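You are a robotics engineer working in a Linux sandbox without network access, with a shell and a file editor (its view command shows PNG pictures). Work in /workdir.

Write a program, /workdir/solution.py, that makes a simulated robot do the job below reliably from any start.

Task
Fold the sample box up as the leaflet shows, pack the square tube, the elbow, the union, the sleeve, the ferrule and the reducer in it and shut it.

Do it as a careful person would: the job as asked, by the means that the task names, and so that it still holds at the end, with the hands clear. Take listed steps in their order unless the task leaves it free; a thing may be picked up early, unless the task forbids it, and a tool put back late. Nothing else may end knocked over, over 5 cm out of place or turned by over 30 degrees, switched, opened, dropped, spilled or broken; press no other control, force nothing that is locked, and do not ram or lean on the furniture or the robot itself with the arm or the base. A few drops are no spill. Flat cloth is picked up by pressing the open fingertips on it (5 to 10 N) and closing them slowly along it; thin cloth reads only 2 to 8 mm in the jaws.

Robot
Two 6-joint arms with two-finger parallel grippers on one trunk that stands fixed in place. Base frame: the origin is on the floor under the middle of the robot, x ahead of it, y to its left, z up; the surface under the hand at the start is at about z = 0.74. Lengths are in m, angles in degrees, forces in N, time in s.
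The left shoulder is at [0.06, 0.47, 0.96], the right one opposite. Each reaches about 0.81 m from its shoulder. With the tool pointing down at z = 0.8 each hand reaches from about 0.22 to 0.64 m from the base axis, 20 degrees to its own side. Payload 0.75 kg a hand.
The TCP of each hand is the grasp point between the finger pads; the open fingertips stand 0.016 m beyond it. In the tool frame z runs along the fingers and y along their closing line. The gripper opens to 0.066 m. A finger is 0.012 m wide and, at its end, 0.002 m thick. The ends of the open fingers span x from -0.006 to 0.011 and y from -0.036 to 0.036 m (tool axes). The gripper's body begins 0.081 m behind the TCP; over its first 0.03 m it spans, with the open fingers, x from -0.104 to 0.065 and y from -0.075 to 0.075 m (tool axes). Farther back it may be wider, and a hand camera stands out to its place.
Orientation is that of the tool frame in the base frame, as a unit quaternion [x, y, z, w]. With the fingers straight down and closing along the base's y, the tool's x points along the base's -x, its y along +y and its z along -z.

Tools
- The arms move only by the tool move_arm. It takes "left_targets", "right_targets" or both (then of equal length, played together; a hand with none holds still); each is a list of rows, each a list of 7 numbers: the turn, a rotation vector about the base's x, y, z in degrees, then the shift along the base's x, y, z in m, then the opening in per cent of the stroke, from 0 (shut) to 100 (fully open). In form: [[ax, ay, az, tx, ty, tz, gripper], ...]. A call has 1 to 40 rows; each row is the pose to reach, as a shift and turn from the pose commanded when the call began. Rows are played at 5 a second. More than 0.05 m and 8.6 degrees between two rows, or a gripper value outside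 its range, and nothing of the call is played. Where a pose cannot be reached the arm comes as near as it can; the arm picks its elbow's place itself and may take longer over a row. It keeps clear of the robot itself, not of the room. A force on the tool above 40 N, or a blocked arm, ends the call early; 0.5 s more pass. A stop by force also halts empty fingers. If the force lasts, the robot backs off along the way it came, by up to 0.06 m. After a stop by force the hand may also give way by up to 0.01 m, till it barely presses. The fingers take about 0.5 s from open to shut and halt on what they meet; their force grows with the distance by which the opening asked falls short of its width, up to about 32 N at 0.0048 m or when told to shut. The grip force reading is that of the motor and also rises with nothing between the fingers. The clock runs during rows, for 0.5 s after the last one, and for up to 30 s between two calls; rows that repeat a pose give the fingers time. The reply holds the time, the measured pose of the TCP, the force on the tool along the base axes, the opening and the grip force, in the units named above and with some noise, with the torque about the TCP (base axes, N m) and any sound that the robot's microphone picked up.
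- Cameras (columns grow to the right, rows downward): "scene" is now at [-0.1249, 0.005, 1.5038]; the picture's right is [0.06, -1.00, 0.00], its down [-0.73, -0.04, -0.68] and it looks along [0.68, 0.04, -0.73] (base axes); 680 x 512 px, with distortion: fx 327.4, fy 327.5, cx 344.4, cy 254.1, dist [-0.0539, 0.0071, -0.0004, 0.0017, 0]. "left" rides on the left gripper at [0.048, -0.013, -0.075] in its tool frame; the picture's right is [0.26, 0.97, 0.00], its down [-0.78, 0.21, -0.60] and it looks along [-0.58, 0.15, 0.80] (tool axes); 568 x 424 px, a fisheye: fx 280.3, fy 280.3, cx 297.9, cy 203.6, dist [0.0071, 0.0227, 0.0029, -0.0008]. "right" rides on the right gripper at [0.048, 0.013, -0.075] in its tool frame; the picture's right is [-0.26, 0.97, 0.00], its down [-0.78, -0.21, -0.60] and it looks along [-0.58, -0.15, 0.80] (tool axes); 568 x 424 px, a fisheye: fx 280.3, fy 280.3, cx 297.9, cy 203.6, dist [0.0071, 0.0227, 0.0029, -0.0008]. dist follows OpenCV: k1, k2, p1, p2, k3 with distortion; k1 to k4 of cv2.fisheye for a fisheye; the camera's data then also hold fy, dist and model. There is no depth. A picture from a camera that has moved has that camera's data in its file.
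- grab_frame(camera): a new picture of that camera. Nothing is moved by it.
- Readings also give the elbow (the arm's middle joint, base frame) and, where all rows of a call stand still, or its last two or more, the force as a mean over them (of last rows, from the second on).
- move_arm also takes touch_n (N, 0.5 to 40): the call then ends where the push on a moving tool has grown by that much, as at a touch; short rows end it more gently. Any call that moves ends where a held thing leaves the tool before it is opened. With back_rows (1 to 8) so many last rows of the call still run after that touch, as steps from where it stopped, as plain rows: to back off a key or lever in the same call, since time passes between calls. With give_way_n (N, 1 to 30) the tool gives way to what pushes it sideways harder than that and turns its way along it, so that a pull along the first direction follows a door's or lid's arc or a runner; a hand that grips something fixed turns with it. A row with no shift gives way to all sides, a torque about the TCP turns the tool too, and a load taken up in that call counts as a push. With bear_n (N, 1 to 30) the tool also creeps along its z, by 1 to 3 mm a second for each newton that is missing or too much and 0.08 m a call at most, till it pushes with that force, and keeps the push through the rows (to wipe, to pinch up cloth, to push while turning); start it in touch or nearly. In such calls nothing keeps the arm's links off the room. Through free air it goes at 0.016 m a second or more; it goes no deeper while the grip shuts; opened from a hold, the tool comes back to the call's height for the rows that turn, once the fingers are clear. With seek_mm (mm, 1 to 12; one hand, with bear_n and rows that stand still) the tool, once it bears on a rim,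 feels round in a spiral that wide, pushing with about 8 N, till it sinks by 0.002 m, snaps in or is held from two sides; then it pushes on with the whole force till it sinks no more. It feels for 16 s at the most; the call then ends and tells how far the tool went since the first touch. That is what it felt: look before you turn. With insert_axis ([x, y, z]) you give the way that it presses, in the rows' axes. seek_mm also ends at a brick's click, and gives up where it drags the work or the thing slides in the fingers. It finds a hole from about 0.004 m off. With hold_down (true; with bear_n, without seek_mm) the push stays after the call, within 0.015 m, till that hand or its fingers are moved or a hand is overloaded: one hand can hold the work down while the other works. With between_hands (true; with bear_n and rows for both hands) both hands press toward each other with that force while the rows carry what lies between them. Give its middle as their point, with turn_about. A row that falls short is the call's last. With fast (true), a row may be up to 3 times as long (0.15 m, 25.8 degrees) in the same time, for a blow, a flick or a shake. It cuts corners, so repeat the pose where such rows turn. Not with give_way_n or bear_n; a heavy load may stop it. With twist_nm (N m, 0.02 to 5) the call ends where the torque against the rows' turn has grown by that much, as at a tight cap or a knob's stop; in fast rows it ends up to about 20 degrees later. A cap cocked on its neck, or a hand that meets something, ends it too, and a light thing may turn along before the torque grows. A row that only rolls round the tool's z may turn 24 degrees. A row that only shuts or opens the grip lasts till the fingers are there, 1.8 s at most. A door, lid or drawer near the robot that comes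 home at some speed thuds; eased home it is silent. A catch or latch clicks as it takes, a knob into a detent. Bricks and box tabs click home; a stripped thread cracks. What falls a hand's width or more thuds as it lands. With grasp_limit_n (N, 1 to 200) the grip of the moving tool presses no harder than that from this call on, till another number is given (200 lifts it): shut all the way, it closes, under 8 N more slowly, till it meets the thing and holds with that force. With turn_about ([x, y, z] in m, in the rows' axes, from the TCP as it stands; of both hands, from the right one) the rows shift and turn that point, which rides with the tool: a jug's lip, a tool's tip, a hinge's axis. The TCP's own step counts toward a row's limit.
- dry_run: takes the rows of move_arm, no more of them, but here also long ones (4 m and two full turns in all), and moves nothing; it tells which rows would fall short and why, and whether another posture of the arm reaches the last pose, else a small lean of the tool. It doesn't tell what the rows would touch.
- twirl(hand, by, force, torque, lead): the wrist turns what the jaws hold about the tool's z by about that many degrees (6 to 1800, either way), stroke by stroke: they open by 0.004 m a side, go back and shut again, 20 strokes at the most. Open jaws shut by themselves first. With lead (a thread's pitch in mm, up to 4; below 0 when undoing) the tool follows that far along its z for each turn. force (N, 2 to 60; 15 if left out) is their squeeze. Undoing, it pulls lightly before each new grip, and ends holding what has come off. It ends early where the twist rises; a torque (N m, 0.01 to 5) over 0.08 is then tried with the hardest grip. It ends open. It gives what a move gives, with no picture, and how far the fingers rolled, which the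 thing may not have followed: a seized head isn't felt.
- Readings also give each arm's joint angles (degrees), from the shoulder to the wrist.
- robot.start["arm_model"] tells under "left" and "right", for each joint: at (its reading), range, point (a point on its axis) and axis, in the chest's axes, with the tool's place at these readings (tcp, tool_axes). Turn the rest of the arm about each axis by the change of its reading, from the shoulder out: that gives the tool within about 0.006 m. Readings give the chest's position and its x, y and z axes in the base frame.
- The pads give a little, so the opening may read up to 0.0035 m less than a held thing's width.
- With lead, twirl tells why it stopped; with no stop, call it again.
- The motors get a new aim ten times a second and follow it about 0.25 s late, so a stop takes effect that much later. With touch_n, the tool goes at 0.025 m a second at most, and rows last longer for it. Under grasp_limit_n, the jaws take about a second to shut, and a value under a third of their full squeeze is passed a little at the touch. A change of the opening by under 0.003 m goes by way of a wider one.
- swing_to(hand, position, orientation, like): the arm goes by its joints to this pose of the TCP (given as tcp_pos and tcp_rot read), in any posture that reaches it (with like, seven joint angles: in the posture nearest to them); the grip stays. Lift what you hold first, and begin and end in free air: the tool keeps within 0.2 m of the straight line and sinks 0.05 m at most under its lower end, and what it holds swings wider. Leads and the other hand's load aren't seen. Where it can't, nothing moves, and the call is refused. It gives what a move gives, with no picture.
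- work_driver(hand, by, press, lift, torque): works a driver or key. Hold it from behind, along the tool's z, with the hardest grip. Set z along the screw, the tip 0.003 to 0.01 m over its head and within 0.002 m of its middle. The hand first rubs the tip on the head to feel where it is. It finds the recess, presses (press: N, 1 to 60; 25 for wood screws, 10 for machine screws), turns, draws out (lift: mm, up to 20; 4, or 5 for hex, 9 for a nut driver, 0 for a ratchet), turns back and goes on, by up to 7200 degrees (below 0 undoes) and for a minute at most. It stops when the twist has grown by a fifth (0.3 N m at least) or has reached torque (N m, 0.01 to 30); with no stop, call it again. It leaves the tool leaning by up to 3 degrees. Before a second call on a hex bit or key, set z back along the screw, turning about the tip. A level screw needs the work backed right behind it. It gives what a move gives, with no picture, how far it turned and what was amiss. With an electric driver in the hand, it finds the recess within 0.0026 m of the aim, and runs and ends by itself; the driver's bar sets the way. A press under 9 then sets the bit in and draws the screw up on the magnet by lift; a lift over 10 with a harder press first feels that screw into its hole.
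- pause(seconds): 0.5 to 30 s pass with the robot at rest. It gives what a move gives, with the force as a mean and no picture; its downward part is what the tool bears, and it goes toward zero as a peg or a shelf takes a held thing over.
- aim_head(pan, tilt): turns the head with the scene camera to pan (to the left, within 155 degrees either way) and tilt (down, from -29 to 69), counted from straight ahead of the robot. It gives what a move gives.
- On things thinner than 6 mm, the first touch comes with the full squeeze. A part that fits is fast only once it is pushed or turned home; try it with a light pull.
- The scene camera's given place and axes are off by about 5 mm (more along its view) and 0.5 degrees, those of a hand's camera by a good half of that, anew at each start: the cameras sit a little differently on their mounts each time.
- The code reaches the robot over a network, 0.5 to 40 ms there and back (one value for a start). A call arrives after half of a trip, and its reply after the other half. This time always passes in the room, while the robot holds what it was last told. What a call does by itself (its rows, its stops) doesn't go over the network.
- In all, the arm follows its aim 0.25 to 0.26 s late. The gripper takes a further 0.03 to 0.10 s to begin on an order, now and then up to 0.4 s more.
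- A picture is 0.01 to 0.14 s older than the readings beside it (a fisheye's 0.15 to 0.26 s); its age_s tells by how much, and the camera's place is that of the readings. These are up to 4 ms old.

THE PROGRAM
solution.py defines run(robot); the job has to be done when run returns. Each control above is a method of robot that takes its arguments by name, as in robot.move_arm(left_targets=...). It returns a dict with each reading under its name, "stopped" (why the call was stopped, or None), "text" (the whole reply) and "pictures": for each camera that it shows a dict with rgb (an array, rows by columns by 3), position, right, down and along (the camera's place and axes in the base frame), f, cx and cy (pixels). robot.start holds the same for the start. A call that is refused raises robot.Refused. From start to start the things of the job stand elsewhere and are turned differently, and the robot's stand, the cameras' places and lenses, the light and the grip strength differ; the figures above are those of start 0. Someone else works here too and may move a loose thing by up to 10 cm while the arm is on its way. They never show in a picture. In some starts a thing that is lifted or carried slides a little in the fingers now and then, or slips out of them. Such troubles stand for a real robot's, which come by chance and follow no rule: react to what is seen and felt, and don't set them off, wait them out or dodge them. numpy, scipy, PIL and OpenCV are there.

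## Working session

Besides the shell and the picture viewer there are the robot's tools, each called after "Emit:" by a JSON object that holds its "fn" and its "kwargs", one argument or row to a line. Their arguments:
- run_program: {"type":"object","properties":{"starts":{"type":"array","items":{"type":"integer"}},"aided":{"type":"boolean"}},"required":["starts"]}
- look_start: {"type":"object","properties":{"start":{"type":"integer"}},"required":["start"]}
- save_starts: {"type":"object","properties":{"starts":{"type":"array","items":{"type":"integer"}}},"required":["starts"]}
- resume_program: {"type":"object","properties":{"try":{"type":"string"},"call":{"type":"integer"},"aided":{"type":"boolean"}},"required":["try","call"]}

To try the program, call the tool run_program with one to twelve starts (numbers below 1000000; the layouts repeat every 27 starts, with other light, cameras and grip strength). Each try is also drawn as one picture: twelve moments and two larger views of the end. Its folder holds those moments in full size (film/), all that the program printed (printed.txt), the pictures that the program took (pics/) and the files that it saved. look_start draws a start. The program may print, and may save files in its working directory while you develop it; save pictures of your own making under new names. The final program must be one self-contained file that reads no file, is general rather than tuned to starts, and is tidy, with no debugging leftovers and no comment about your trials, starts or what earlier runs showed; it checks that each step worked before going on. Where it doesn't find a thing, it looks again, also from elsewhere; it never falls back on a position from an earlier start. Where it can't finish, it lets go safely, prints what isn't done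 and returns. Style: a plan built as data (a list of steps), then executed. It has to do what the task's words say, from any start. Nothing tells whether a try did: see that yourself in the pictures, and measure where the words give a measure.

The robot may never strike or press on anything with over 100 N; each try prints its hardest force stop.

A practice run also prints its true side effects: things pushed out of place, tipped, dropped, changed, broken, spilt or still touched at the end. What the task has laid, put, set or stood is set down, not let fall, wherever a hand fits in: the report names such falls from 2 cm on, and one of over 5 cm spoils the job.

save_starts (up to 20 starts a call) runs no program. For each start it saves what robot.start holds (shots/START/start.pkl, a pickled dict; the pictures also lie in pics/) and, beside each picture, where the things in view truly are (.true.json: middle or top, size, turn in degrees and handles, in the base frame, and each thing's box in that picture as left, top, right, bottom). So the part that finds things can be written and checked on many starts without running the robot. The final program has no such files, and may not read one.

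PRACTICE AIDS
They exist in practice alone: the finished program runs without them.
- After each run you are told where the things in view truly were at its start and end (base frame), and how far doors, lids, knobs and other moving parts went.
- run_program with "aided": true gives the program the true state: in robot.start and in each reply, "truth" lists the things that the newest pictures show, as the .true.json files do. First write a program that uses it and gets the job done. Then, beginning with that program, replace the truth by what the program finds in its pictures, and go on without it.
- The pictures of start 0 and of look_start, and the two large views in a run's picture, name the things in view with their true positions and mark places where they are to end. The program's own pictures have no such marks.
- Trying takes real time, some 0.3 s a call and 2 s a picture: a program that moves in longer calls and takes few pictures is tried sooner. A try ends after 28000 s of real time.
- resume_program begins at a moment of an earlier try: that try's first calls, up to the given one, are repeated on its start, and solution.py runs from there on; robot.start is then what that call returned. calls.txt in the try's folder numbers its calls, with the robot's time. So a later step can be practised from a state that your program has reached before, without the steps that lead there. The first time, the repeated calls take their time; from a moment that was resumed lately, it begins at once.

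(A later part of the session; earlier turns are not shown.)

```bash
cd /workdir; sed -n 270,311p src/g_job.py; cat src/y_plan.py src/z_run.py
```

```text
            if arc.miss() @ arc.out < -0.007:
                return False
        return True

    def lift_edge(self, arc):
        """Bends a flat panel up till its edge stays off the table. A finger that rides over the edge bears down harder next."""
        rig, arm, first, down = self.rig, arc.arm, arc.hinge, 3
        self.travel(arm, raised(arc.rock(-6, 0.01).pose, 0.008), STROKE)
        for _ in range(6):
            before, met = arc.hinge, self.meet_edge(arc, down)
            held = met and self.pry_edge(arc, 25)
            if not met:
                arc.hinge, down = before + 0.003 * arc.out, min(down + 2, 8)
            rig.squeeze = FULL_SQUEEZE
            rig.move(arm, [Way(arm.goal), Way(raised(arm.goal, 0.004), STROKE), Way(raised(arc.rock(8, 0.01).pose, 0.006)),
                           Way(raised(arc.rock(-6, 0.01).pose, 0.005))], 0.06, rest=0)
            if held:
                return
            if np.linalg.norm(arc.hinge - first) > 0.02:
                break
        raise Trouble("an edge could not be lifted off the table")

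    def push_over(self, arc, now, angle, force=0.0):
        """Folds a raised panel from the angle that it has now so far over that it springs back to the one that it needs."""
        first = np.clip(now - 25, 1, 50)
        if apart(arc.arm.goal, arc.way(first).pose)[0] > 0.07:
            self.travel(arc.arm, arc.way(first, arc.width + 0.01).pose, STROKE)
        under = arc.width - 0.012 * np.tan(np.radians(arc.tilts[0]))
        ways = [arc.way(first, arc.width + 0.01)]
        ways += [arc.way(first + more, under - less, press=3 * (now < 25)) for more, less in ((0, 0), (14, 0.001), (29, 0.005))]
        ways += [arc.way(a, turning=2) for a in np.linspace(first + 46, angle, 10)]
        self.rig.move(arc.arm, ways + [arc.way(angle, down=force)], 0.035, rest=2)
        self.rig.move(arc.arm, [arc.way(a) for a in np.linspace(angle, springs_to(angle) - 20, 6)], 0.06)

    def fold_over(self, arc, now, angle, force):
        if now < 8:
            self.lift_edge(arc)
        self.push_over(arc, now, angle, force)
        self.stand_by(arc.arm)
        self.stand_by(self.rig.other(arc.arm))

    def fold_side(self, u):


# ---------------------------------------------------------------- the plan

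class Step:
    """One step of the plan: the action with its arguments, where the box has to lie for it, and how it leaves the creases.

    The sum of the first few folds (checked tells how many) has to show in the pictures to within slack degrees. Panels
    that come in pairs are on the side that the action's first argument gives.
    """

    def __init__(self, title, action, *arguments, place=None, folds=(), checked=1, slack=15):
        self.title, self.action, self.arguments, self.place = title, action, arguments, place
        self.folds, self.checked, self.slack = dict(folds), checked, slack

    def made(self, job):
        """Measures the creases and tells whether they are as this step should leave them."""
        folds = {job.named(name, *self.arguments[:1] or [0]): angle for name, angle in self.folds.items()}
        job.track(folds)
        return abs(sum(job.box.angles[name] - folds[name] for name in list(folds)[:self.checked])) < self.slack

    def attempt(self, job, again):
        if again and job.box:
            job.let_go()
            job.stand_by(job.front, job.rear)
            if self.folds and self.made(job):
                return
            if not self.folds:
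                job.track()
                job.survey()
        if self.place:
            job.slide(*self.place)
        self.action(job, *self.arguments)
        if self.folds and not self.made(job):
            raise Trouble("the fold is not as it should be")


SIDE = {"side": 85, "front ear": -25, "back ear": -25}
PLAN = [
    Step("measure the flat box", Job.calibrate),
    Step("find the parts", Packer.survey),
    Step("make room for folding", Packer.clear),
    Step("stand the far side wall up", Job.fold_side, FAR, place=(0.367, 0.1), folds=SIDE),
    Step("stand the near side wall up", Job.fold_side, NEAR, place=(0.413, 0, 0.176, -0.055), folds=SIDE),
    Step("fold the far front ear in", Job.fold_ear, FAR, FRONT, place=(0.405, 0.02), folds={"front ear": 90}, slack=20),
    Step("fold the near front ear in", Job.fold_ear, NEAR, FRONT, folds={"front ear": 90}, slack=20),
    Step("fold the far back ear in", Job.fold_ear, FAR, BACK, folds={"back ear": 90}, slack=20),
    Step("fold the near back ear in", Job.fold_ear, NEAR, BACK, folds={"back ear": 90}, slack=20),
    Step("bend the inner wall up", Job.start_inner, folds={"top": 55, "front": 6}, slack=25),
    Step("crease the inner wall", Job.crease_inner, folds={"top": 85}, slack=17),
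    Step("roll the front wall over the ears", Job.roll_front, folds={"front": 90, "top": 90, "inner": 90}, slack=8),
    Step("stand the far wing up", Job.fold_wing, FAR, place=(0.38, 0.075), folds={"wing": 94}),
    Step("stand the near wing up", Job.fold_wing, NEAR, place=(0.402, 0.1, 0.168, 0.234), folds={"wing": 94}),
    Step("crease the lid's flap", Job.fold_flap, place=(0.41, 0.1, 0, 0.228), folds={"flap": 58}, slack=20),
    Step("stand the back wall up", Job.raise_back, place=(0.35, 0, 0.07), folds={"back": 30, "lid": 4}, checked=2),
    Step("find the parts again", Packer.survey),
    *(Step(f"pack the {name}", Packer.pack, name) for name in KINDS),
    Step("shut the lid", Job.shut_lid, folds={"back": 90, "lid": 90, "flap": 88}, checked=2, slack=6),
]
TRIES = 4


def carry_out(job, step):
    """Tells whether a step was done within some tries."""
    for attempt in range(TRIES):
        try:
            step.attempt(job, again=attempt > 0)
            return True
        except (Trouble, job.rig.robot.Refused) as trouble:
            print(f"{step.title}: {trouble}")
    return False


def run(robot):
    job = Packer(robot)
    for index, step in enumerate(PLAN):
        if not carry_out(job, step):
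            print("Not done:", "; ".join(step.title for step in PLAN[index:]))
            break
    carry_out(job, Step("let go", Packer.let_go))
    carry_out(job, Step("take the hands away", Job.park))
```

```bash
cd /workdir; cat src/d_rig.py src/h_pack.py
```

```text
# ---------------------------------------------------------------- the robot

class Way:
    """A way point of one hand: tool pose, finger gap (None keeps it) and the force that it is to press with."""

    def __init__(self, pose, gap=None, push=(0, 0, 0)):
        self.pose, self.gap, self.push = pose, gap, np.array(push, float)


class Rig:
    """Moves the calibrated arms and takes pictures."""

    def __init__(self, robot):
        self.robot = robot
        self.arms = {side: Arm(robot.start, side) for side in ("left", "right")}
        self.scene_error, self.casts = np.eye(4), {}
        self.clicks, self.squeeze = 0, FULL_SQUEEZE

    def note(self, reply):
        for arm in self.arms.values():
            arm.read(reply)
        self.clicks += str(reply.get("heard")).count("click")
        return reply

    def look(self, camera):
        picture = Picture(self.robot.grab_frame(camera=camera)["pictures"][camera])
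        dark = picture.light < np.percentile(picture.light, 90) - 0.95
        dark &= picture.warmth < np.median(picture.warmth[dark]) + 0.3
        if camera == "scene":
            picture.pose = self.scene_error @ picture.pose
        else:
            arm = self.arms[camera]
            picture.pose, picture.q = arm.pose @ arm.mount, arm.q
        if camera not in self.casts:
            self.casts[camera] = picture.table_cast()
        picture.cast = self.casts[camera]
        picture.hidden = cv2.dilate(cv2.morphologyEx(dark.astype(np.float32), cv2.MORPH_OPEN, np.ones((4, 4))), np.ones((5, 5)))
        return picture

    def command(self, arm, order, q):
        """Commands a pose outright. Rows only tell changes, and a stop leaves it unknown what they start from."""
        self.note(self.robot.swing_to(hand=arm.side, position=order[:3, 3].tolist(),
                                      orientation=Rotation.from_matrix(order[:3, :3]).as_quat().tolist(),
                                      like=np.degrees(np.insert(q, 2, 0)).tolist()))
        arm.order, arm.lost = order, False

    def swing(self, arm, q):
        arm.way = np.sign(q - arm.q)
        self.command(arm, arm.chain(q)[0], q)
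        arm.goal, arm.aim, arm.push = arm.pose, arm.q, np.zeros(3)

    def trace(self, arm, ways, speed, after=None):
        """Rows (joint readings, gap, push) along straight lines through the way points, from here or after a row."""
        rows, q = [], after[0] if after else arm.q
        last = Way(arm.true_pose(q), *after[1:]) if after else Way(arm.goal, arm.opening, arm.push)
        for way in ways:
            way = Way(way.pose, last.gap if way.gap is None else way.gap, way.push)
            distance, angle = apart(last.pose, way.pose)
            count = int(max(distance / (0.2 * speed), angle / min(6.0, 80 * speed), abs(way.gap - last.gap) / 0.025) + 0.999) or 1
            for share in np.arange(1, count + 1) / count:
                q, error = arm.solve(blend(last.pose, way.pose, share), q)
                if error > 0.002:
                    raise Trouble(f"the {arm.side} hand cannot reach {way.pose[:3, 3].round(3)}")
                rows.append((q, last.gap + share * (way.gap - last.gap), last.push + share * (way.push - last.push)))
            last = way
        return rows

    def other(self, arm):
        return self.arms["left" if arm.side == "right" else "right"]

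    def room(self, arm, rows):
        """How near the hand comes to the other one along these rows."""
        other = self.other(arm)
        return min(hand_distance(apply(arm.true_pose(q), hand_points(gap)), other.goal, other.opening) for q, gap, _ in rows)

    def play(self, tracks, rest=1):
        """Plays rows for one or both arms together; the shorter track waits at its end."""
        if len(tracks) == 1 and any(not arm.lost and self.room(arm, rows[1:] or rows) <= 0 for arm, rows in tracks.items()):
            raise Trouble("the hands would meet")
        length = max(len(rows) for rows in tracks.values()) + rest
        orders = [{arm: (arm.order, arm.opening) for arm in self.arms.values()} for _ in range(length)]
        for arm, rows in tracks.items():
            rows = rows + rows[-1:] * (length - len(rows))
            for order, pose, row in zip(orders, arm.orders([row[0] for row in rows], [row[2] for row in rows]), rows):
                order[arm] = (pose, row[1])
        while orders:
            orders = orders[self.send(orders):]
        for arm, rows in tracks.items():
            arm.goal, arm.push = arm.true_pose(rows[-1][0]), rows[-1][2]

    def send(self, orders):
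        """Makes one call of as many orders as fit into it, and tells how many of them are done."""
        steps, last = [], {arm: arm.order for arm in self.arms.values()}
        for index, order in enumerate(orders):
            spans = [apart(last[arm], pose) for arm, (pose, _) in order.items()]
            count = int(max(max(distance / 0.048, angle / 8.3) for distance, angle in spans)) + 1
            steps += [(index + part // count, {arm: (blend(last[arm], pose, part / count), gap) for arm, (pose, gap) in order.items()})
                      for part in range(1, count + 1)]
            last = {arm: pose for arm, (pose, _) in order.items()}
        steps = steps[:40]
        reply = self.note(self.robot.move_arm(grasp_limit_n=self.squeeze, **{arm.side + "_targets": [
            [*np.degrees(rotvec(step[arm][0][:3, :3] @ arm.order[:3, :3].T)).tolist(),
             *(step[arm][0][:3, 3] - arm.order[:3, 3]).tolist(), float(np.clip(step[arm][1] / STROKE, 0, 1) * 100)]
            for _, step in steps] for arm in last}))
        stop, row = str(reply["stopped"]), re.search(r"row (\d+)", str(reply["stopped"]))
        done, step = steps[min(int(row[1]), len(steps)) - 1 if row else -1]
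        for arm in last:
            arm.order, arm.opening = step[arm]
        if (reply["stopped"] or "out of reach" in reply["text"]) and not ("left the tool" in stop and self.take_up()):
            for arm in last:
                arm.order, arm.goal, arm.aim, arm.push, arm.lost = arm.reading.copy(), arm.pose, arm.q, np.zeros(3), True
            raise Halted(stop if reply["stopped"] else "a pose was out of reach")
        return done

    def take_up(self):
        """Commands the poses again at which a harmless stop came, and tells whether the robot took them."""
        try:
            for arm in sorted(self.arms.values(), key=lambda arm: -np.linalg.norm(arm.push)):
                self.command(arm, arm.order, arm.q)
        except self.robot.Refused:
            return False
        return True

    def move(self, arm, ways, speed=0.06, rest=1):
        self.play({arm: self.trace(arm, ways, speed)}, rest)

    def steer(self, arm, ways, speed=0.04, most=7.0):
        """Takes way points one call at a time, each time pushing harder against what held the hand off the last one."""
        extra = np.zeros(3)
        for way in ways:
            self.move(arm, [Way(way.pose, way.gap, way.push + extra)], speed)
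            reach = arm.jacobian(arm.q)[1][:3]
            extra += 0.7 * np.linalg.solve(reach / STIFFNESS @ reach.T, (arm.goal - arm.pose)[:3, 3])
            extra *= min(1, most / np.linalg.norm(extra))

    def glide(self, arm, q, gap=None, first=None):
        """Rows that take the joints straight to a posture."""
        gap, first = arm.opening if gap is None else gap, arm.q if first is None else first
        count = int(max(np.abs(q - first).max() / 0.16, apart(arm.true_pose(first), arm.true_pose(q))[0] / 0.03)) + 1
        return [(first + (q - first) * share, gap, np.zeros(3)) for share in np.arange(1, count + 1) / count]

    def posture(self, arm, pose, near=None):
        found, near = arm.postures(pose), arm.q if near is None else near
        if not found:
            raise Trouble(f"the {arm.side} hand cannot reach {pose[:3, 3].round(3)}")
        return min(found, key=lambda q: np.abs(q - near)[3:].sum() + 0.5 * abs(q[3]))


# ---------------------------------------------------------------- moving the parts

# Where each part fits into the tray with room for the fingers: x and y from its middle, and the turn.
SLOTS = {"square tube": (-0.047, 0.02, 42), "elbow": (0.01, 0.015, 51), "union": (0.058, 0.019, 0),
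         "sleeve": (0.01, -0.028, -86), "ferrule": (0.058, -0.03, 90), "reducer": (-0.046, -0.033, 90)}
CARRY = 0.085


def spread(xs, ys, yaws):
    """Poses on the table at every combination of x, y and turn."""
    poses = np.array([turn(Z, yaw) for yaw in yaws])[None, None].repeat(len(xs), 0).repeat(len(ys), 1)
    poses[..., 0, 3], poses[..., 1, 3], poses[..., 2, 3] = np.array(xs)[:, None, None], np.array(ys)[:, None], TABLE
    return poses.reshape(-1, 4, 4)


def strain(arm, tools):
    """What speaks against these tool poses: a turned wrist, a stretched or cramped arm, the robot's own base."""
    wrist = (tools[:, :3, 3] - 0.2 * tools[:, :3, 2] - arm.shoulder)[:, :2]
    roll = np.abs(wrap(bearing(-tools[:, :2, 0].T) - bearing(wrist.T)))
    reach = np.linalg.norm(wrist, axis=1)
    nearest = (tools[:, 0, :3] @ hand_blocks(STROKE).reshape(-1, 3).T).min(1) + tools[:, 0, 3]
    return roll / 180 + 500 * np.maximum(reach - 0.572, 0) + 100 * ((roll > 160) | (reach > 0.59) | (reach < 0.17) | (nearest < 0.195))


class Packer(Job):
    """Finds the parts and moves them, out of the way or into the box."""

    def __init__(self, robot):
        super().__init__(robot)
        self.parts, self.packed, self.missed, self.held = {}, {}, [], None

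    def survey(self):
        """Finds the parts that are not packed yet with the head camera. For those that it misses, the hands look from above."""
        def search(camera):
            return [(score + 0.1 * (name in self.parts and apart(pose, self.parts[name])[0] < 0.02)
                     - 0.25 * sum(other == name and apart(pose, at)[0] < 0.02 for other, at in self.missed), pose, name)
                    for score, pose, name in search_table(self.rig.look(camera), KINDS.keys() - self.packed.keys(), self.table)]

        self.park()
        sights = search("scene")
        for x, y in ((self.box.pose[0, 3], 0), (0.4, 0.4), (0.58, 0.35), (0.52, 0.12)):
            for arm in self.rig.arms.values():
                if len(best_sights(sights, self.packed)) < len(KINDS):
                    self.overlook(arm, np.array([x, y * arm.sign or self.box.pose[1, 3], TABLE]))
                    sights += search(arm.side)
        found = best_sights(sights, self.packed)
        self.parts |= found
        if len(found) < len(KINDS):
            raise Trouble("not found: " + ", ".join(name for name in KINDS if name not in found))

    def overlook(self, arm, place):
        """Takes a hand high over a place, where its camera looks down on it."""
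        pose = frame(place + Z * 0.13, leaning(bearing(place - arm.shoulder), max(least_lean(arm, place), 15)))
        self.travel(arm, self.lifted(arm, pose, STROKE, 0.09), STROKE)
        self.rig.move(arm, [Way(arm.goal)])

    def in_box(self, name):
        return (np.abs(apply(inverse(self.box.pose), self.parts[name][:3, 3])[:2]) < (0.088, 0.062)).all()

    def in_the_way(self, points):
        """Which sets of points lie where the hands work, or where the flat box passes on its way there."""
        first = self.square(0.38, 0.1)
        passed = [corners + 0.01 * Z for share in np.linspace(0, 1, 12)
                  for corners in Box(blend(self.box.pose, first, share), self.box.angles).corners().values()]
        x, y = points[..., 0], points[..., 1] * self.front.sign
        return ((x < 0.61) & (y > -0.36) & (y < 0.32)).any(-1) | (Ground(passed).room(points * (1, 1, 0) + Z * TABLE) < 0.025)

    def clear(self):
        """Sets those parts aside that are in the way of the folding, the ones that lie farthest out first."""
        for name in sorted(KINDS, key=lambda name: -abs(self.parts[name][1, 3])):
            if self.in_the_way(apply(self.parts[name], KINDS[name].points)):
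                self.set_aside(name)

    def plan_move(self, name, places, costs, holds):
        """The cheapest way to move a part to one of some places: the arm, its grip, the part's turn in it and the place."""
        kind, pose = KINDS[name], self.parts[name]
        ground = Ground([piece for other, at in self.parts.items() if other != name for piece in KINDS[other].pieces(at)]
                        + list(self.box.corners().values()))

        def judge(arm, poses, hold, points, wanted):
            cost = strain(arm, poses @ hold)
            near = poses[cost < 100]
            room = ground.room(points @ near[:, :3, :3].transpose(0, 2, 1) + near[:, None, :3, 3])
            cost[cost < 100] += 1000 * np.maximum(wanted - room, 0) + 15 * (room == 0)
            return cost

        best = (100, None)
        for (lean, tilt), grip, arm in product(holds, kind.grips, self.rig.arms.values()):
            hold = grip.pose @ fingertip_at(Z * kind.height, rot(X * np.radians(tilt)) @ leaning(0, lean), None, 0)
            turns = list(product(range(0, 360, kind.period or 15), grip.skews if len(holds) > 3 else (0,)))
            picks = np.array([pose @ turn(Z, sum(turned)) for turned in turns])
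            taking = (judge(arm, picks, hold, apply(hold, hand_skin(kind.opening(0.02))), 0.006)
                      + np.abs(turns)[:, 1] / 4 + lean / 4 + abs(tilt) + grip.cost)
            if lean <= grip.lean and taking.min() + costs.min() < best[0]:
                leaving = costs + judge(arm, places, hold, np.vstack([kind.points[::2], apply(hold, hand_skin(kind.opening(0.008)))]), 0.005)
                if taking.min() + leaving.min() < best[0]:
                    best = (taking.min() + leaving.min(), (arm, hold, turns[taking.argmin()], places[leaving.argmin()]))
        return best[1]

    def sight(self, arm, name, distance, least=SURE):
        """Measures a part with the camera of the hand that is over it. Tells how far it lies from where it was thought to."""
        kind, before = KINDS[name], self.parts[name]
        score, pose = refine_part(self.rig.look(arm.side), kind, before, distance)
        if score < least:
            self.missed.append((name, before))
            raise Trouble(f"the {name} is not where it should be")
        change = bearing((inverse(before) @ pose)[:3, 0])
        change = (change + kind.period / 2) % kind.period - kind.period / 2 if kind.period else 0
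        self.parts[name] = frame(pose[:3, 3], (before @ turn(Z, change))[:3, :3])
        return apart(before, self.parts[name])

    def move_part(self, name, places, costs, holds):
        """Takes a close look at a part, grips it and sets it down in the best of some places. Tells whether it can."""
        rig, kind = self.rig, KINDS[name]
        for _ in range(3):
            move = self.plan_move(name, places, costs, holds)
            if move is None:
                return False
            arm, hold, turned, place = move
            self.travel(arm, raised(self.parts[name] @ turn(Z, sum(turned)) @ hold, 0.055), STROKE, 0.06)
            distance, angle = self.sight(arm, name, 0.05)
            if distance < 0.012 and angle < 15:
                break
        grip, gap = self.parts[name] @ turn(Z, sum(turned)) @ hold, STROKE if turned[1] else kind.opening(0.02)
        rig.move(arm, [Way(raised(grip, 0.035), gap), Way(grip, gap)], 0.05)
        self.held = name, arm, grip
        rig.move(arm, [Way(grip, kind.width + 0.004), Way(grip, 0)], rest=3)
        self.check_hold()
        above = raised(place @ hold, CARRY - 0.01)
        self.travel(arm, above, 0, CARRY, self.round_lid(grip, above))
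        self.check_hold()
        self.set_down(place @ hold)
        self.parts[name] = place
        self.sight(arm, name, 0.02, 0.35)
        return True

    def check_hold(self):
        name, arm, _ = self.held
        if arm.gap < 0.008:
            self.held = None
            raise Trouble(f"the {name} is not in the fingers")

    def set_down(self, pose):
        name, arm, _ = self.held
        self.rig.move(arm, [Way(raised(pose, 0.001))], 0.06, rest=2)
        self.rig.move(arm, [Way(arm.goal, min(max(arm.gap, KINDS[name].width) + 0.008, STROKE))], rest=3)
        self.held = None
        self.rig.move(arm, [Way(raised(pose, CARRY - 0.01))], 0.08, rest=2)

    def let_go(self):
        """Puts a part that is in the fingers back where it was taken, and frees both hands from the box."""
        if self.held and self.held[1].gap > 0.008:
            _, arm, grip = self.held
            self.travel(arm, raised(grip, 0.05), 0, CARRY)
            self.set_down(grip)
        self.held = None
        self.release()

    def round_lid(self, first, last):
        """Stops that lead a loaded hand round the far side of the raised lid."""
        if self.box.angles["back"] < 12 or apply(inverse(self.box.pose), first[:3, 3])[1] < 0.1 or apply(inverse(self.box.pose), last[:3, 3])[1] > 0.1:
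            return []
        stops = [self.at(0.19, 0.3, CARRY), self.at(0.18, 0.1, CARRY)]
        return [frame(stop, last[:3, :3]) for stop in stops]

    def set_aside(self, name):
        """Moves a part to a free place beside the box, within easy reach."""
        near, (low, high) = self.parts[name][:3, 3], self.table[:, 1]
        places = spread(np.arange(max(0.3, self.table[0, 0] + 0.06), 0.6, 0.02), np.arange(low + 0.055, high - 0.055, 0.02), range(0, 360, 30))
        places = places[(np.abs(places[:, 1, 3]) < 0.56) & (places[:, 1, 3] * near[1] > 0)]
        places = places[~self.in_the_way(1.2 * KINDS[name].points[::4] @ places[:, :3, :3].transpose(0, 2, 1) + places[:, None, :3, 3])]
        others = np.array([pose[:3, 3] for other, pose in self.parts.items() if other != name])
        costs = 200 * np.maximum(0.1 - cdist(places[:, :3, 3], others).min(1), 0) + 5 * np.linalg.norm(places[:, :3, 3] - near, axis=1)
        if not len(places) or not self.move_part(name, places, costs, [(lean, tilt) for tilt in (0, -8, 8) for lean in range(0, 46, 9)]):
            raise Trouble(f"the {name} cannot be set aside")

    def pack(self, name):
        """Sets a part into the tray, as near to its slot as there is room. One that lies too far off is fetched nearer first."""
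        x, y, yaw = SLOTS[name]
        steps = np.arange(-40, 41) * 0.004
        places = spread(x + steps[np.abs(x + steps) < 0.072], y + steps[np.abs(y + steps) < 0.045], yaw + np.arange(0, 360, 15))
        outline = KINDS[name].points[:, :2] @ places[:, :2, :2].transpose(0, 2, 1) + places[:, None, :2, 3]
        places = places[(np.abs(outline) < (0.087, 0.057)).all((1, 2))]
        costs = (400 * np.hypot(places[:, 0, 3] - x, places[:, 1, 3] - y)
                 + np.abs(wrap((bearing(places[:, :2, 0].T) - yaw) * (1 if name == "elbow" else 2))) / 40)
        places = frame(self.box.pose[:3, 3] - Z * (TABLE - CARD / 2)) @ turn(Z, bearing(self.toward(1, 0))) @ places
        for _ in range(2):
            if self.in_box(name) or self.move_part(name, places, costs, [(0, 0), (7, 0), (14, 0)]):
                self.packed[name] = self.parts[name]
                return
            self.set_aside(name)
        raise Trouble(f"the {name} cannot be set into the box")
```

```bash
cd /workdir; cat tools/dev.py exp/full.py tools/build.py; cat src/b_arm.py
```

```text
# ---- development helpers
import pickle, os, sys, time
from PIL import Image, ImageDraw
np.set_printoptions(precision=1, suppress=True, linewidth=200)
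class Spy:
    def __init__(s, robot):
        s.r = robot; s.start = robot.start; s.Refused = robot.Refused; s.n = 0; s.truth = {}; s.log = []; s.pics = []; s.t = 0
    def __getattr__(s, name):
        if name.startswith('__'): raise AttributeError(name)
        def call(**k):
            s.n += 1
            r = getattr(s.r, name)(**k)
            s.t = r.get('time', s.t)
            for t in r.get('truth', []) or []: s.truth[t['name'].replace('sample box ', '')] = dict(t, call=s.n)
            known = ('stops so far','time','left_','right_','chest','head pan','left joints allow','right joints allow')
            extra = [l for l in r['text'].splitlines() if not l.startswith(known)] if name != 'grab_frame' else []
            new={k:v for k,v in r.items() if k not in s.start and 'joints allow' not in k and 'stop' not in k and k not in ('truth','left_mean force','right_mean force','pictures','heard','taken')}
            if new: print('   new',s.n,str(new)[:200])
            if extra or r['stopped']: print(f'  [{s.n} {name}]', ' '.join(extra).replace('; the commanded pose is now the measured one','').replace('(the readings are from after the stop)','')[:200],file=open('log.txt','a'))
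            s.log.append((s.n, name, k, {a: b for a, b in r.items() if a not in ('pictures', 'text')}))
            return r
        return call
    def tr(s):
        b = s.truth.get('sample box', {})
        return f"box {b.get('centre')} {b.get('yaw')} t{b.get('tilt')} " + ' '.join(f"{n}={t['now']:.0f}" for n, t in sorted(s.truth.items()) if 'now' in t and t['call'] >= s.n - 3 and abs(t['now']) > .5)
def save(name, obj, spy):
    rig = obj if isinstance(obj, Rig) else obj.rig
    r = rig.robot; rig.robot = None
    def plain(o, top=False):
        if isinstance(o, np.ndarray): return o
        if isinstance(o, Arm) and not top: return ('__arm__', o.side)
        if isinstance(o, Rig): return ('__obj__', 'Rig', {k: {s: plain(a, True) for s, a in v.items()} if k == 'arms' else plain(v) for k, v in o.__dict__.items()})
        if type(o).__module__ == Rig.__module__ and not callable(o): return ('__obj__', type(o).__name__, {k: plain(v) for k, v in o.__dict__.items()})
        if isinstance(o, dict): return {k: plain(v) for k, v in o.items()}
        if isinstance(o, list): return [plain(v) for v in o]
        return o
    pickle.dump((plain(obj), spy.n), open(f'{name}.pkl', 'wb')); rig.robot = r
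def load(path, spy=None):
    def back(o):
        if isinstance(o, tuple) and len(o) == 3 and isinstance(o[0], str) and o[0] == '__obj__':
            x = object.__new__(globals()[{'Job':'Packer'}.get(o[1],o[1])]); x.__dict__.update({k: back(v) for k, v in o[2].items()}); return x
        if isinstance(o, dict): return {k: back(v) for k, v in o.items()}
        if isinstance(o, list): return [back(v) for v in o]
        return o
    o, n = pickle.load(open(path, 'rb')); o = back(o)
    (o if isinstance(o, Rig) else o.rig).robot = spy
    for k, v in o.__dict__.items():
        if isinstance(v, tuple) and len(v) == 2 and isinstance(v[0], str) and v[0] == '__arm__': o.__dict__[k] = o.rig.arms[v[1]]
    if spy: spy.n = n
    o.__dict__.setdefault('packed',{}); o.__dict__.setdefault('missed',[])
    (o if isinstance(o, Rig) else o.rig).__dict__.setdefault('clicks',0); (o if isinstance(o, Rig) else o.rig).__dict__.setdefault('squeeze',200); (o if isinstance(o, Rig) else o.rig).__dict__.setdefault('casts',{})
    for a in (o if isinstance(o, Rig) else o.rig).arms.values(): a.__dict__.setdefault('lost',False); a.__dict__.setdefault('aim',a.q)
    if spy and os.path.basename(os.getcwd())!='workdir':
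        rig=o if isinstance(o, Rig) else o.rig
        for a in rig.arms.values(): rig.command(a,a.order,a.q)
    return o
def overlay(pic, box, name, crop=None, scale=2):
    im = Image.fromarray(pic.rgb).resize((pic.rgb.shape[1] * scale, pic.rgb.shape[0] * scale), Image.BICUBIC); d = ImageDraw.Draw(im)
    if box is not None:
        m = match_edges(pic, box, 2); fr = np.array(list(box.frames().values()))[m[0]]
        for u, v in (pic.project(np.einsum('nij,nj->ni', fr[:, :3, :3], m[1]) + fr[:, :3, 3]) + .5) * scale - .5: d.ellipse([u - .7, v - .7, u + .7, v + .7], fill=(0, 255, 255))
    if pic.fisheye: im = im.rotate(180)
    elif box is not None:
        u, v = pic.project(apply(box.pose, [0, .04, .03])) * scale; im = im.crop((u - 150 * scale, v - 112 * scale, u + 150 * scale, v + 112 * scale))
    im.save(name)
def watch(rig):
    from scipy.spatial import cKDTree
    play=Rig.play
    def checked(self,tracks,rest=1,**k):
        for a,rows in tracks.items():
            o=[b for b in self.arms.values() if b is not a][0]; w=[]
            q=np.degrees([r[0]+a.offsets for r in rows])
            P=[apply(a.true_pose(r[0]),hand_points(r[1])) for r in rows]
            if np.abs(q[:,4]).min()<10 or q[:,4].min()<0: w.append(f'q5 {q[:,4].min():.0f}..{q[:,4].max():.0f} q4 {q[:,3].min():.0f}..{q[:,3].max():.0f}')
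            if o not in tracks:
                d=self.room(a,rows)
                if d<.012: w.append(f'hands {d:.3f}')
            P=np.vstack(P); d=np.hypot(np.maximum(P[:,0]-.17,0),np.maximum(P[:,2]-.83,0)).min()
            if d<.017: w.append(f'plate {d:.3f}')
            if w and not QUIET: print('   !',self.robot.n+1,a.side,w,[f.name for f in __import__('traceback').extract_stack()[-4:-1]])
        return play(self,tracks,rest,**k)
    Rig.play=checked
def short(n): return n.replace('right ','R').replace('left ','L').replace(' wall','').replace('wall ','').replace('lid ','').replace('front ear','fe').replace('back ear','be')
def mine(n): return short({'+':'right ','-':'left '}.get(n[-1],'')+n.rstrip('+-'))
def report(job,tag):
    spy=job.rig.robot; b=spy.truth.get('sample box',{}); T=job.box.pose
    tr={short(n):t['now'] for n,t in spy.truth.items() if 'now' in t and t['call']>=spy.n-2}
    s=' '.join(f"{mine(n)} {a:.0f}/{tr[mine(n)]:.0f}" if mine(n) in tr else f"{mine(n)} {a:.0f}" for n,a in job.box.angles.items() if (abs(a)>3 or abs(tr.get(mine(n),0))>3) and (mine(n) not in MUTE or abs(a-tr.get(mine(n),a))>6))
    print(f"{spy.n} {tag}: box {T[0,3]*1000:.0f} {T[1,3]*1000:.0f} {bearing(T[:3,0]):.1f}"+(f" / {b['centre'][0]*1000:.0f} {b['centre'][1]*1000:.0f} {b['yaw']:.0f} t{b['tilt']}" if b else '')+' | '+s)
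MUTE=set(); LEAST=[3]
def probe(job,tag,cams=('scene','left','right')):
    for c in cams: job.rig.look(c)
    spy=job.rig.robot; b=spy.truth.get('sample box',{})
    print(f"{spy.n} ~{tag}",*[round(c*1000) for c in b.get('centre',[])[:2]],b.get('yaw'),f"t{b.get('tilt')}",' '.join(f"{short(n)} {t['now']:.{int(LEAST[0]<1)}f}" for n,t in spy.truth.items() if 'now' in t and t['call']>spy.n-len(cams) and abs(t["now"])>LEAST[0] and short(n) not in MUTE),*[f"{a.side[0]} d{((a.pose-a.goal)[:3,3]*1000).round().astype(int).tolist()} F{a.force.round().astype(int).tolist()} g{a.gap*1000:.0f}" for a in job.rig.arms.values() if a.side[0] not in MUTE])
Job.probe=probe
LOG=[]; QUIET=[1]
def say(job,s): LOG.append(s)
KEEP={}
def seen(job,pics,box,share,folds):
    spy=job.rig.robot; tr={short(n):t['now'] for n,t in spy.truth.items() if 'now' in t and t['call']>spy.n-3}
    V=(dict(n=spy.n,pics=[pack_pic(p) for p in pics],guess=(job.box.pose,dict(job.box.angles)),fit=(box.pose,dict(box.angles)),truth={n:tr[mine(n)] for n in box.angles if mine(n) in tr},folds=folds,box=spy.truth.get('sample box'),hands=[(a.pose,a.gap) for a in job.rig.arms.values()]))
    pickle.dump(V,open(f'view{spy.n:03d}.pkl','wb'))
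    b=spy.truth.get('sample box'); T=box.pose; s=f'[{spy.n} {share:.2f}'
    if b and b['call']>spy.n-3:
        e=np.hypot(*(T[:2,3]-b['centre'][:2]))*1000; a=wrap(bearing(T[:3,0])-b['yaw'])
        if e>9 or abs(a)>2.5 or b['tilt']>1: s+=f' ERR {e:.0f}mm {a:.0f}deg t{b["tilt"]}'
    m=apart(T,job.box.pose)
    if m[0]>.015 or m[1]>5: s+=f' moved {m[0]*1000:.0f} {m[1]:.0f}'
    for n,a in box.angles.items():
        t=V['truth'].get(n)
        if n in folds or (t is not None and (abs(t-a)>7 and n not in ('top','inner') or abs(t-LAST.get(n,0))>8)): s+=f' {mine(n)} {a:.0f}'+(f'/{t:.0f}' if t is not None else '')
    LAST.update(V['truth']); LOG.append(s+']')
LAST={}
FIT=fit_creases
def fit_creases(pics,box,folds,spans):
    r=FIT(pics,box,folds,spans); KEEP.setdefault('fits',[]).append((pics,)+tuple(r)); return r
TRACK=Job.track
def track(job,folds=(),spans=(24,16,10,6,3,2)):
    KEEP['fits']=[]; old=job.box
    try: TRACK(job,folds,spans)
    finally:
        if KEEP['fits']:
            new=job.box; job.box=old; pics,box,share=max(KEEP['fits'],key=lambda f:f[2])
            seen(job,pics,box,share,dict(folds)); job.box=new
            if len(KEEP['fits'])>1: LOG.append('SEARCH')
Job.track=track
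ROCK=Arc.rock
def rock(arc,degrees,*a,**k):
    if degrees==8: LOG.append('L')
    return ROCK(arc,degrees,*a,**k)
Arc.rock=rock
SEAT=Job.seat_tabs
def seat(job,u):
    n=job.rig.robot.n; SEAT(job,u); LOG.append(f'rocks {(job.rig.robot.n-n)//4} clicks {job.rig.clicks}')
Job.seat_tabs=seat
def perr(job,n,pose):
    t=job.rig.robot.truth.get(n)
    if not t: return ''
    d=true_pose(n,t); per=KINDS[n].period; e=np.hypot(*(d-pose)[:2,3])*1000; a=(bearing((inverse(d)@pose)[:3,0])+per/2)%per-per/2 if per else 0
    return f'e{e:.0f}'+(f'/{a:.0f}' if abs(a)>6 else '')+(f' tilt{t["tilt"]:.0f}' if t['tilt']>8 else '')+(' old' if job.rig.robot.n-t['call']>3 else '')
def surveyed(job,sights):
    f=best_sights(sights,job.packed); LOG.append(f'<{job.rig.robot.n} '+' '.join(f"{n[:3]} {max([s for s,p,m in sights if m==n and (n not in f or p is f[n])]+[0]):.2f} "+(perr(job,n,f[n]) if n in f else 'MISS') for n in KINDS if n not in job.packed)+'>')
def sighted(job,n,pic,score,pose,before):
    spy=job.rig.robot; pickle.dump(dict(pic=pack_pic(pic),name=n,pose=pose,before=before,truth=dict(spy.truth),box=(job.box.pose,job.box.angles)),open(f'part{spy.n:03d}.pkl','wb'))
    LOG.append(f'({spy.n} {n[:3]} {score:.2f} d{apart(pose,before)[0]*1000:.0f} {perr(job,n,pose)})')
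BEST=best_sights
def best_sights(sights,packed):
    KEEP['sights']=sights; return BEST(sights,packed)
SURVEY=Packer.survey
def survey(job):
    try: SURVEY(job)
    finally:
        if 'sights' in KEEP: surveyed(job,KEEP['sights'])
Packer.survey=survey
for step in PLAN:
    if step.action is SURVEY: step.action=survey
REFINE=refine_part
def refine_part(pic,kind,before,*a,**k):
    r=REFINE(pic,kind,before,*a,**k); KEEP['part']=(pic,)+tuple(r)+(before,); return r
SIGHT=Packer.sight
def sight(job,arm,name,*a):
    try: return SIGHT(job,arm,name,*a)
    finally: sighted(job,name,*KEEP['part'])
Packer.sight=sight
HOLD=Packer.check_hold
def check_hold(job):
    LOG.append(f'g{job.held[1].gap*1000:.0f}'); HOLD(job)
Packer.check_hold=check_hold
ATTEMPT=Step.attempt
Job.watched=()
def go(job,first=0,last=None,tries=4,onward=False):
    global TRIES; TRIES=tries
    spy=job.rig.robot; att=ATTEMPT
    def attempt(step,job,again):
        try: att(step,job,again)
        finally: print(PLAN.index(step) if step in PLAN else '',spy.n,' '.join(LOG),file=open('log.txt','a')); LOG.clear()
    Step.attempt=attempt
    for i in range(first,len(PLAN) if last is None else last):
        n=[job.named(k,*PLAN[i].arguments[:1] or [0]) for k in PLAN[i].folds][:1]
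        Job.watched=[k for k in spy.truth if n and short(k) in [mine(n[0])]+['inner']*(n[0]=='top')]
        if not carry_out(job,PLAN[i]):
            print('NOT DONE',PLAN[i].title)
            if not onward: return False
            job.let_go(); job.stand_by(job.front,job.rear)
        save(f's{i}_{spy.n}',job,spy)
    print('DONE t',spy.t); return True

def joints(job,a):
    g=a.solve(a.goal,a.q)[0]; c=a.invert(a.order,a.q)[0]
    print('     q',np.degrees(a.q).round().astype(int).tolist(),'q-goal',np.degrees(a.q-g).round(1).tolist(),'q-cmd',np.degrees(a.q-c).round(1).tolist(),'way',a.way.astype(int).tolist())

def pack_pic(p): return dict(png=cv2.imencode('.png',np.ascontiguousarray(p.rgb))[1].tobytes(),pose=p.pose,focal=p.focal,centre=p.centre,dist=p.dist,fisheye=p.fisheye,cast=p.cast)

def true_pose(n,t):
    c=np.array(t['centre']); P=frame((c[0],c[1],TABLE))@turn(Z,t['yaw'])
    if n=='elbow': P=P@turn(Z,45)@frame((0,-.0105,0))
    return P
def part_report(job,n):
    t=job.rig.robot.truth[n]; d=inverse(job.parts[n])@true_pose(n,t)
    print('   ',n,'planned',(apply(inverse(job.box.pose),job.parts[n][:3,3])[:2]*1000).round(),round(bearing(job.parts[n][:3,0])),'true-planned',(true_pose(n,t)-job.parts[n])[:2,3]*1000,round(bearing(d[:3,0])) if KINDS[n].period else '','z',t['centre'][2],'tilt',t['tilt'],'age',job.rig.robot.n-t['call'])
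def stepwise(job,every=1,names=('front wall','wall top','inner wall'),cam=None):
    mv=Rig.move; last=['']
    def move(rig,arm,ways,speed=.06,rest=1):
        for i in range(0,len(ways),every):
            mv(rig,arm,ways[i:i+every],speed,rest)
            rig.look(cam or arm.side); t=rig.robot.truth; sg=np.sign(arm.pose[:3,1]@job.toward(0,-1))
            tips=[(apply(inverse(job.box.pose),apply(arm.pose,TIP+Y*s*sg*arm.gap/2))[1:]*1000).round().astype(int).tolist() for s in (1,-1)]
            print(rig.robot.n,*tips,'d',(job.box.pose[:3,:3].T@(arm.pose-arm.goal)[:3,3]*1000)[1:].round().astype(int).tolist(),*[f"{short(n)[0]}{t[n]['now']:.0f}" for n in names if n in t and t[n]['call']==rig.robot.n],'c'*rig.clicks,file=open('steps.txt','a'))
    Rig.move=move
    return lambda: setattr(Rig,'move',mv)
FEEL=Job.feel
def feel(job,arc,ways,direction):
    h=arc.hinge; c=FEEL(job,arc,ways,direction)
    print(job.rig.robot.n,'z' if direction[2] else 'o',f'{(arc.hinge-h)@direction*1000:.1f}','miss',f'{arc.miss()@arc.out*1000:.1f} {arc.miss()[2]*1000:.1f}','tip',(apply(inverse(job.box.pose),arc.tip+arc.miss())*1000).round(1),f'g{arc.arm.gap*1000:.0f}',arc.arm.force.round(),file=open('feel.txt','a')); return c
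Job.feel=feel
MEET=Job.meet_edge
def meet(job,arc,down):
    m=MEET(job,arc,down)
    if not m: LOG.append('over')
    return m
Job.meet_edge=meet
def trace_moves(job,names,cams=('scene',),cond=lambda:True):
    play=Rig.play
    def p(rig,tracks,*a,**k):
        try: play(rig,tracks,*a,**k)
        finally:
            spy=rig.robot
            for c in cams: rig.look(c if c in('scene','left','right') else getattr(job,c).side)
            t=spy.truth; b=t['sample box']; inv=inverse(job.box.pose); s=f"{spy.n} {sys._getframe(2).f_code.co_name[:6]} z{(b['centre'][2]-TABLE)*1000:.0f} t{b['tilt']} "
            s+=' '.join(f"{short(n)} {t[n]["now"]:.0f}" for n in names if n in t and t[n]['call']>spy.n-len(cams))
            for arm in tracks:
                s+=f" |{'F' if arm is job.front else 'R'} {(apply(inv,apply(arm.pose,TIP))*1000).round().astype(int).tolist()} d{(inv[:3,:3]@(arm.pose-arm.goal)[:3,3]*1000).round().astype(int).tolist()} g{arm.gap*1000:.0f}/{arm.opening*1000:.0f} F{arm.force.round().astype(int).tolist()}"
            print(s,file=open('moves.txt','a'))
    Rig.play=p
    return lambda: setattr(Rig,'play',play)
def run(robot):
    spy=Spy(robot); job=Packer(spy); watch(job.rig)
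    MUTE.update('l r Rbe Lbe Rfe Lfe Rside Lside'.split())
    go(job,tries=TRIES)
    carry_out(job, Step("let go", Packer.let_go))
    carry_out(job, Step("take the hands away", Job.park))
import glob,sys
s=''.join(open(f).read() for f in sorted(glob.glob('/workdir/src/[a-y]_*.py')))
if len(sys.argv)>1:
    s+=open('/workdir/tools/dev.py').read()+open(sys.argv[1]).read()
else: s+=open('/workdir/src/z_run.py').read()
open('/workdir/solution.py','w').write(s); compile(s,'solution.py','exec')


# ---------------------------------------------------------------- arms

JOINTS = [0, 1, 3, 4, 5, 6]
STROKE = 0.066
FULL_SQUEEZE = 200
TIP = np.array([0.003, 0.0, 0.0168])
MOUNTS = {"left": frame((0.0482, -0.0127, -0.0748), rot((-0.5439, -0.4181, 1.2644))),
          "right": frame((0.0482, 0.0128, -0.0742), rot((-0.4481, -0.5825, 1.7594)))}
FINGER = np.array([(0.008, 0.0, 0.0168), (-0.0019, 0.0, 0.0169), (-0.0273, 0.0069, -0.055), (0.0165, 0.0199, -0.025),
                   (0.008, 0.0024, 0.0168), (-0.0019, 0.002, 0.0169), (-0.013, 0.02, -0.025), (-0.028, 0.026, -0.055),
                   (0.028, 0.0069, -0.042), (0.028, 0.026, -0.042), (0.028, 0.0069, -0.055), (0.028, 0.026, -0.06),
                   (-0.02, 0.008, -0.081), (0.02, 0.008, -0.081), (-0.02, 0.03, -0.081), (0.02, 0.03, -0.081)])
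STIFFNESS = np.array([110.0, 265.0, 227.0, 15.0, 37.0, 10.0])


class Arm:
    """Kinematics of one arm, its calibration and the play that friction leaves in its joints."""

    def __init__(self, start, side):
        model = start["arm_model"][side]
        self.side = side
        self.sign = 1 if side == "left" else -1
        self.zero = np.radians(np.array(model["at"])[JOINTS])
        self.limits = np.radians(np.array(model["range"])[JOINTS])
        self.pivots = np.array(model["point"])[JOINTS] + start["chest position"]
        self.axes = unit(np.array(model["axis"])[JOINTS])
        self.home = frame(np.add(model["tcp"], start["chest position"]),
                          Rotation.from_matrix(np.array(model["tool_axes"]).T).as_matrix())
        self.shoulder = self.pivots[1]
        self.offsets = np.zeros(6)
        self.mount = MOUNTS[side]
        self.way = np.zeros(6)
        self.opening = STROKE
        self.push = np.zeros(3)
        self.read(start)
        self.order = self.reading.copy()
        self.goal, self.aim, self.lost = self.pose, self.q, False

    def chain(self, q):
        """The flange pose at these joint angles, with each joint's axis and a point on it."""
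        axes, place = np.eye(3), np.zeros(3)
        lines, points = [], []
        for axis, pivot, angle in zip(self.axes, self.pivots, q - self.zero):
            lines.append(axes @ axis)
            points.append(axes @ pivot + place)
            step = rot(axis * angle)
            place = place + axes @ (pivot - step @ pivot)
            axes = axes @ step
        return frame(place, axes) @ self.home, np.array(lines), np.array(points)

    def jacobian(self, q):
        pose, lines, points = self.chain(q)
        return pose, np.vstack([np.cross(lines, pose[:3, 3] - points).T, lines.T])

    def invert(self, target, q, rounds=40, damping=2e-6):
        """Joint angles near q that bring the flange to the target, and the error that is left."""
        for _ in range(rounds):
            pose, jacobian = self.jacobian(q)
            error = np.r_[target[:3, 3] - pose[:3, 3], 0.2 * rotvec(target[:3, :3] @ pose[:3, :3].T)]
            if np.linalg.norm(error) < 3e-5:
                break
            jacobian[3:] *= 0.2
            step = jacobian.T @ np.linalg.solve(jacobian @ jacobian.T + damping * np.eye(6), error)
            q = np.clip(q + step * min(1.0, 0.3 / np.abs(step).max()), *self.limits.T)
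        return q, np.linalg.norm(error)

    def true_pose(self, q):
        return self.chain(q + self.offsets)[0]

    def solve(self, pose, q):
        """Joint readings at which the fingers truly stand at this pose."""
        q, error = self.invert(pose, q + self.offsets)
        return q - self.offsets, error

    def read(self, reply):
        self.reading = frame(reply[self.side + "_tcp_pos"], Rotation.from_quat(reply[self.side + "_tcp_rot"]).as_matrix())
        rough = np.radians(np.array(reply[self.side + "_joint angles"])[JOINTS])
        self.q = self.invert(self.reading, rough, 2, 2e-3)[0]
        self.gap, self.grip = reply[self.side + "_finger_gap"], reply[self.side + "_finger_force"]
        self.force = np.array(reply[self.side + "_ft_force"])

    @property
    def pose(self):
        return self.true_pose(self.q)

    def lag(self, q):
        """How far each joint sags under the arm's weight, and how far friction makes it trail its order."""
        pose, lines, points = self.chain(q)
        hand = pose[:3, 3] - 0.1 * pose[:3, 2]
        arm_lever = np.cross(0.3 * points[2] + 0.35 * points[4] + 0.35 * hand - points[1], lines[1])[2]
        hand_lever = np.cross(hand - points[4], lines[4])[2]
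        return (np.radians([0, 3.6 * arm_lever, 0.33, 0, 2.8 * hand_lever, 0]),
                np.radians([0.14, 0.4 + 1.9 * arm_lever, 0.38, 0.12, 0.22, 0.14]))

    def orders(self, path, pushes):
        """Poses to command so that the joints, lagging by their play, follow a path of joint angles."""
        poses = []
        for q, push in zip(path, pushes):
            aim = q + self.jacobian(q)[1][:3].T @ push / STIFFNESS
            moved = np.abs(aim - self.aim) > np.radians(0.06)
            self.way, self.aim = np.where(moved, np.sign(aim - self.aim), self.way), np.where(moved, aim, self.aim)
            sag, play = self.lag(q)
            poses.append(self.chain(aim + self.way * play - sag)[0])
        return poses

    def postures(self, pose):
        """The sets of joint readings that reach a pose, elbow up."""
        wrist = pose[:3, 3] - 0.2 * pose[:3, 2] - self.shoulder
        swing = -self.sign * np.arctan2(wrist[1], wrist[0])
        first = self.solve(pose, self.q)
        found = [first[0]] if first[1] < 3e-4 else []
        for roll, pitch, spin in ((0, 1, 0), (0, 1, 2.2), (0, 1, -2.2), (1.5, 1, -1.5), (-1.5, 1, 1.5), (0, -0.5, 1), (0, -0.5, -1)):
            if found:
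                break
            q, error = self.solve(pose, np.array([swing, 0.5, 1.5, roll, pitch, spin]))
            found += [q] * bool(error < 3e-4)
        for q in found[:1]:
            flipped = q + self.offsets
            flipped[3:] = flipped[3] + np.pi, -flipped[4], flipped[5] + np.pi
            flipped[[3, 5]] = (flipped[[3, 5]] + np.pi) % (2 * np.pi) - np.pi
            other, error = self.solve(pose, flipped - self.offsets)
            found += [other] * bool(error < 3e-4)
        return found


def finger_points(gap):
    """The corners of both fingers in the tool's frame."""
    return np.array([(FINGER + (0, gap / 2, 0)) * (1, side, 1) for side in (-1, 1)])


def hand_blocks(gap):
    """The hand as blocks in the tool's frame, each by two opposite corners."""
    return np.array([[(-0.033, -0.075, -0.115), (0.033, 0.075, -0.081)], [(-0.104, -0.022, -0.135), (-0.04, 0.022, -0.085)],
                     [(0.03, -0.025, -0.1), (0.065, 0.025, -0.07)], [(-0.03, -0.03, -0.24), (0.03, 0.03, -0.12)],
                     [(-0.028, -gap / 2 - 0.027, -0.081), (0.028, gap / 2 + 0.027, -0.04)],
                     [(-0.01, -gap / 2 - 0.012, -0.04), (0.014, gap / 2 + 0.012, 0.017)]])


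def hand_points(gap):
    grid = np.array(np.meshgrid(*[np.linspace(0, 1, 5)] * 3)).reshape(3, -1).T
    return np.vstack([low + grid * (high - low) for low, high in hand_blocks(gap)])


def hand_skin(gap):
    """Points on the tapering fingers and on the corners of the hand's body, in the tool's frame."""
    fingers = [(x, side * (gap / 2 + y), TIP[2] - back) for back in np.arange(0, 0.057, 0.008) for side in (-1, 1)
               for y in (0, 0.002 + 0.43 * back) for x in np.linspace(-0.002 - 0.35 * back, 0.008 + 0.34 * back, 3)]
    return np.vstack([fingers, hand_points(gap)[:375:4]])


def hand_distance(points, pose, gap):
    """How near some points come to a hand."""
    local, blocks = apply(inverse(pose), points)[:, None], hand_blocks(gap)
    return np.linalg.norm(np.maximum(np.maximum(blocks[:, 0] - local, local - blocks[:, 1]), 0), axis=2).min()


def fit_mount(pictures, side):
    """Where the hand's camera sits on the tool, from the outline of the open fingertips."""
    light = np.exp(np.percentile([picture.light for picture in pictures], 75, axis=0))
    places, ways = [], []
    for sign, corners in zip((-1, 1), finger_points(STROKE)):
        for first, second, count, sense in ((4, 3, 14, -1), (0, 1, 6, 1), (1, 2, 18, 1)):
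            for share in np.linspace(0.12, 0.8, count):
                places.append(corners[first] + share * (corners[second] - corners[first]))
                ways.append((corners[second] - corners[first]) * sign * sense)
    places, ways = np.array(places), np.array(ways)

    def pixels(shift, points):
        return pictures[0].lens(apply(inverse(MOUNTS[side]), points - shift))

    shift = np.zeros(3)
    for span in (32, 24, 16, 10, 6, 3):
        spots = pixels(shift, places)
        across = unit((pixels(shift, places + 1e-3 * ways) - spots) @ [[0, 1], [-1, 0]])
        steps = np.arange(-span - 2, span + 2.01, 0.25)
        profile = pictures[0].sample(light, spots[:, None] + across[:, None] * steps[:, None])
        rise = (profile[:, 12:-4] - profile[:, 4:-12]) * (profile[:, :-16] < 0.7 * profile[:, 16:])
        found = spots + across * steps[8:-8][rise.argmax(1)][:, None]
        clear = rise.max(1) > 15
        shift = least_squares(lambda s: np.r_[((pixels(s, places) - found) * across).sum(1) * clear, s / 0.01],
                              shift, x_scale=0.001, loss="cauchy", f_scale=span / 5).x
    return frame(shift) @ MOUNTS[side]
```

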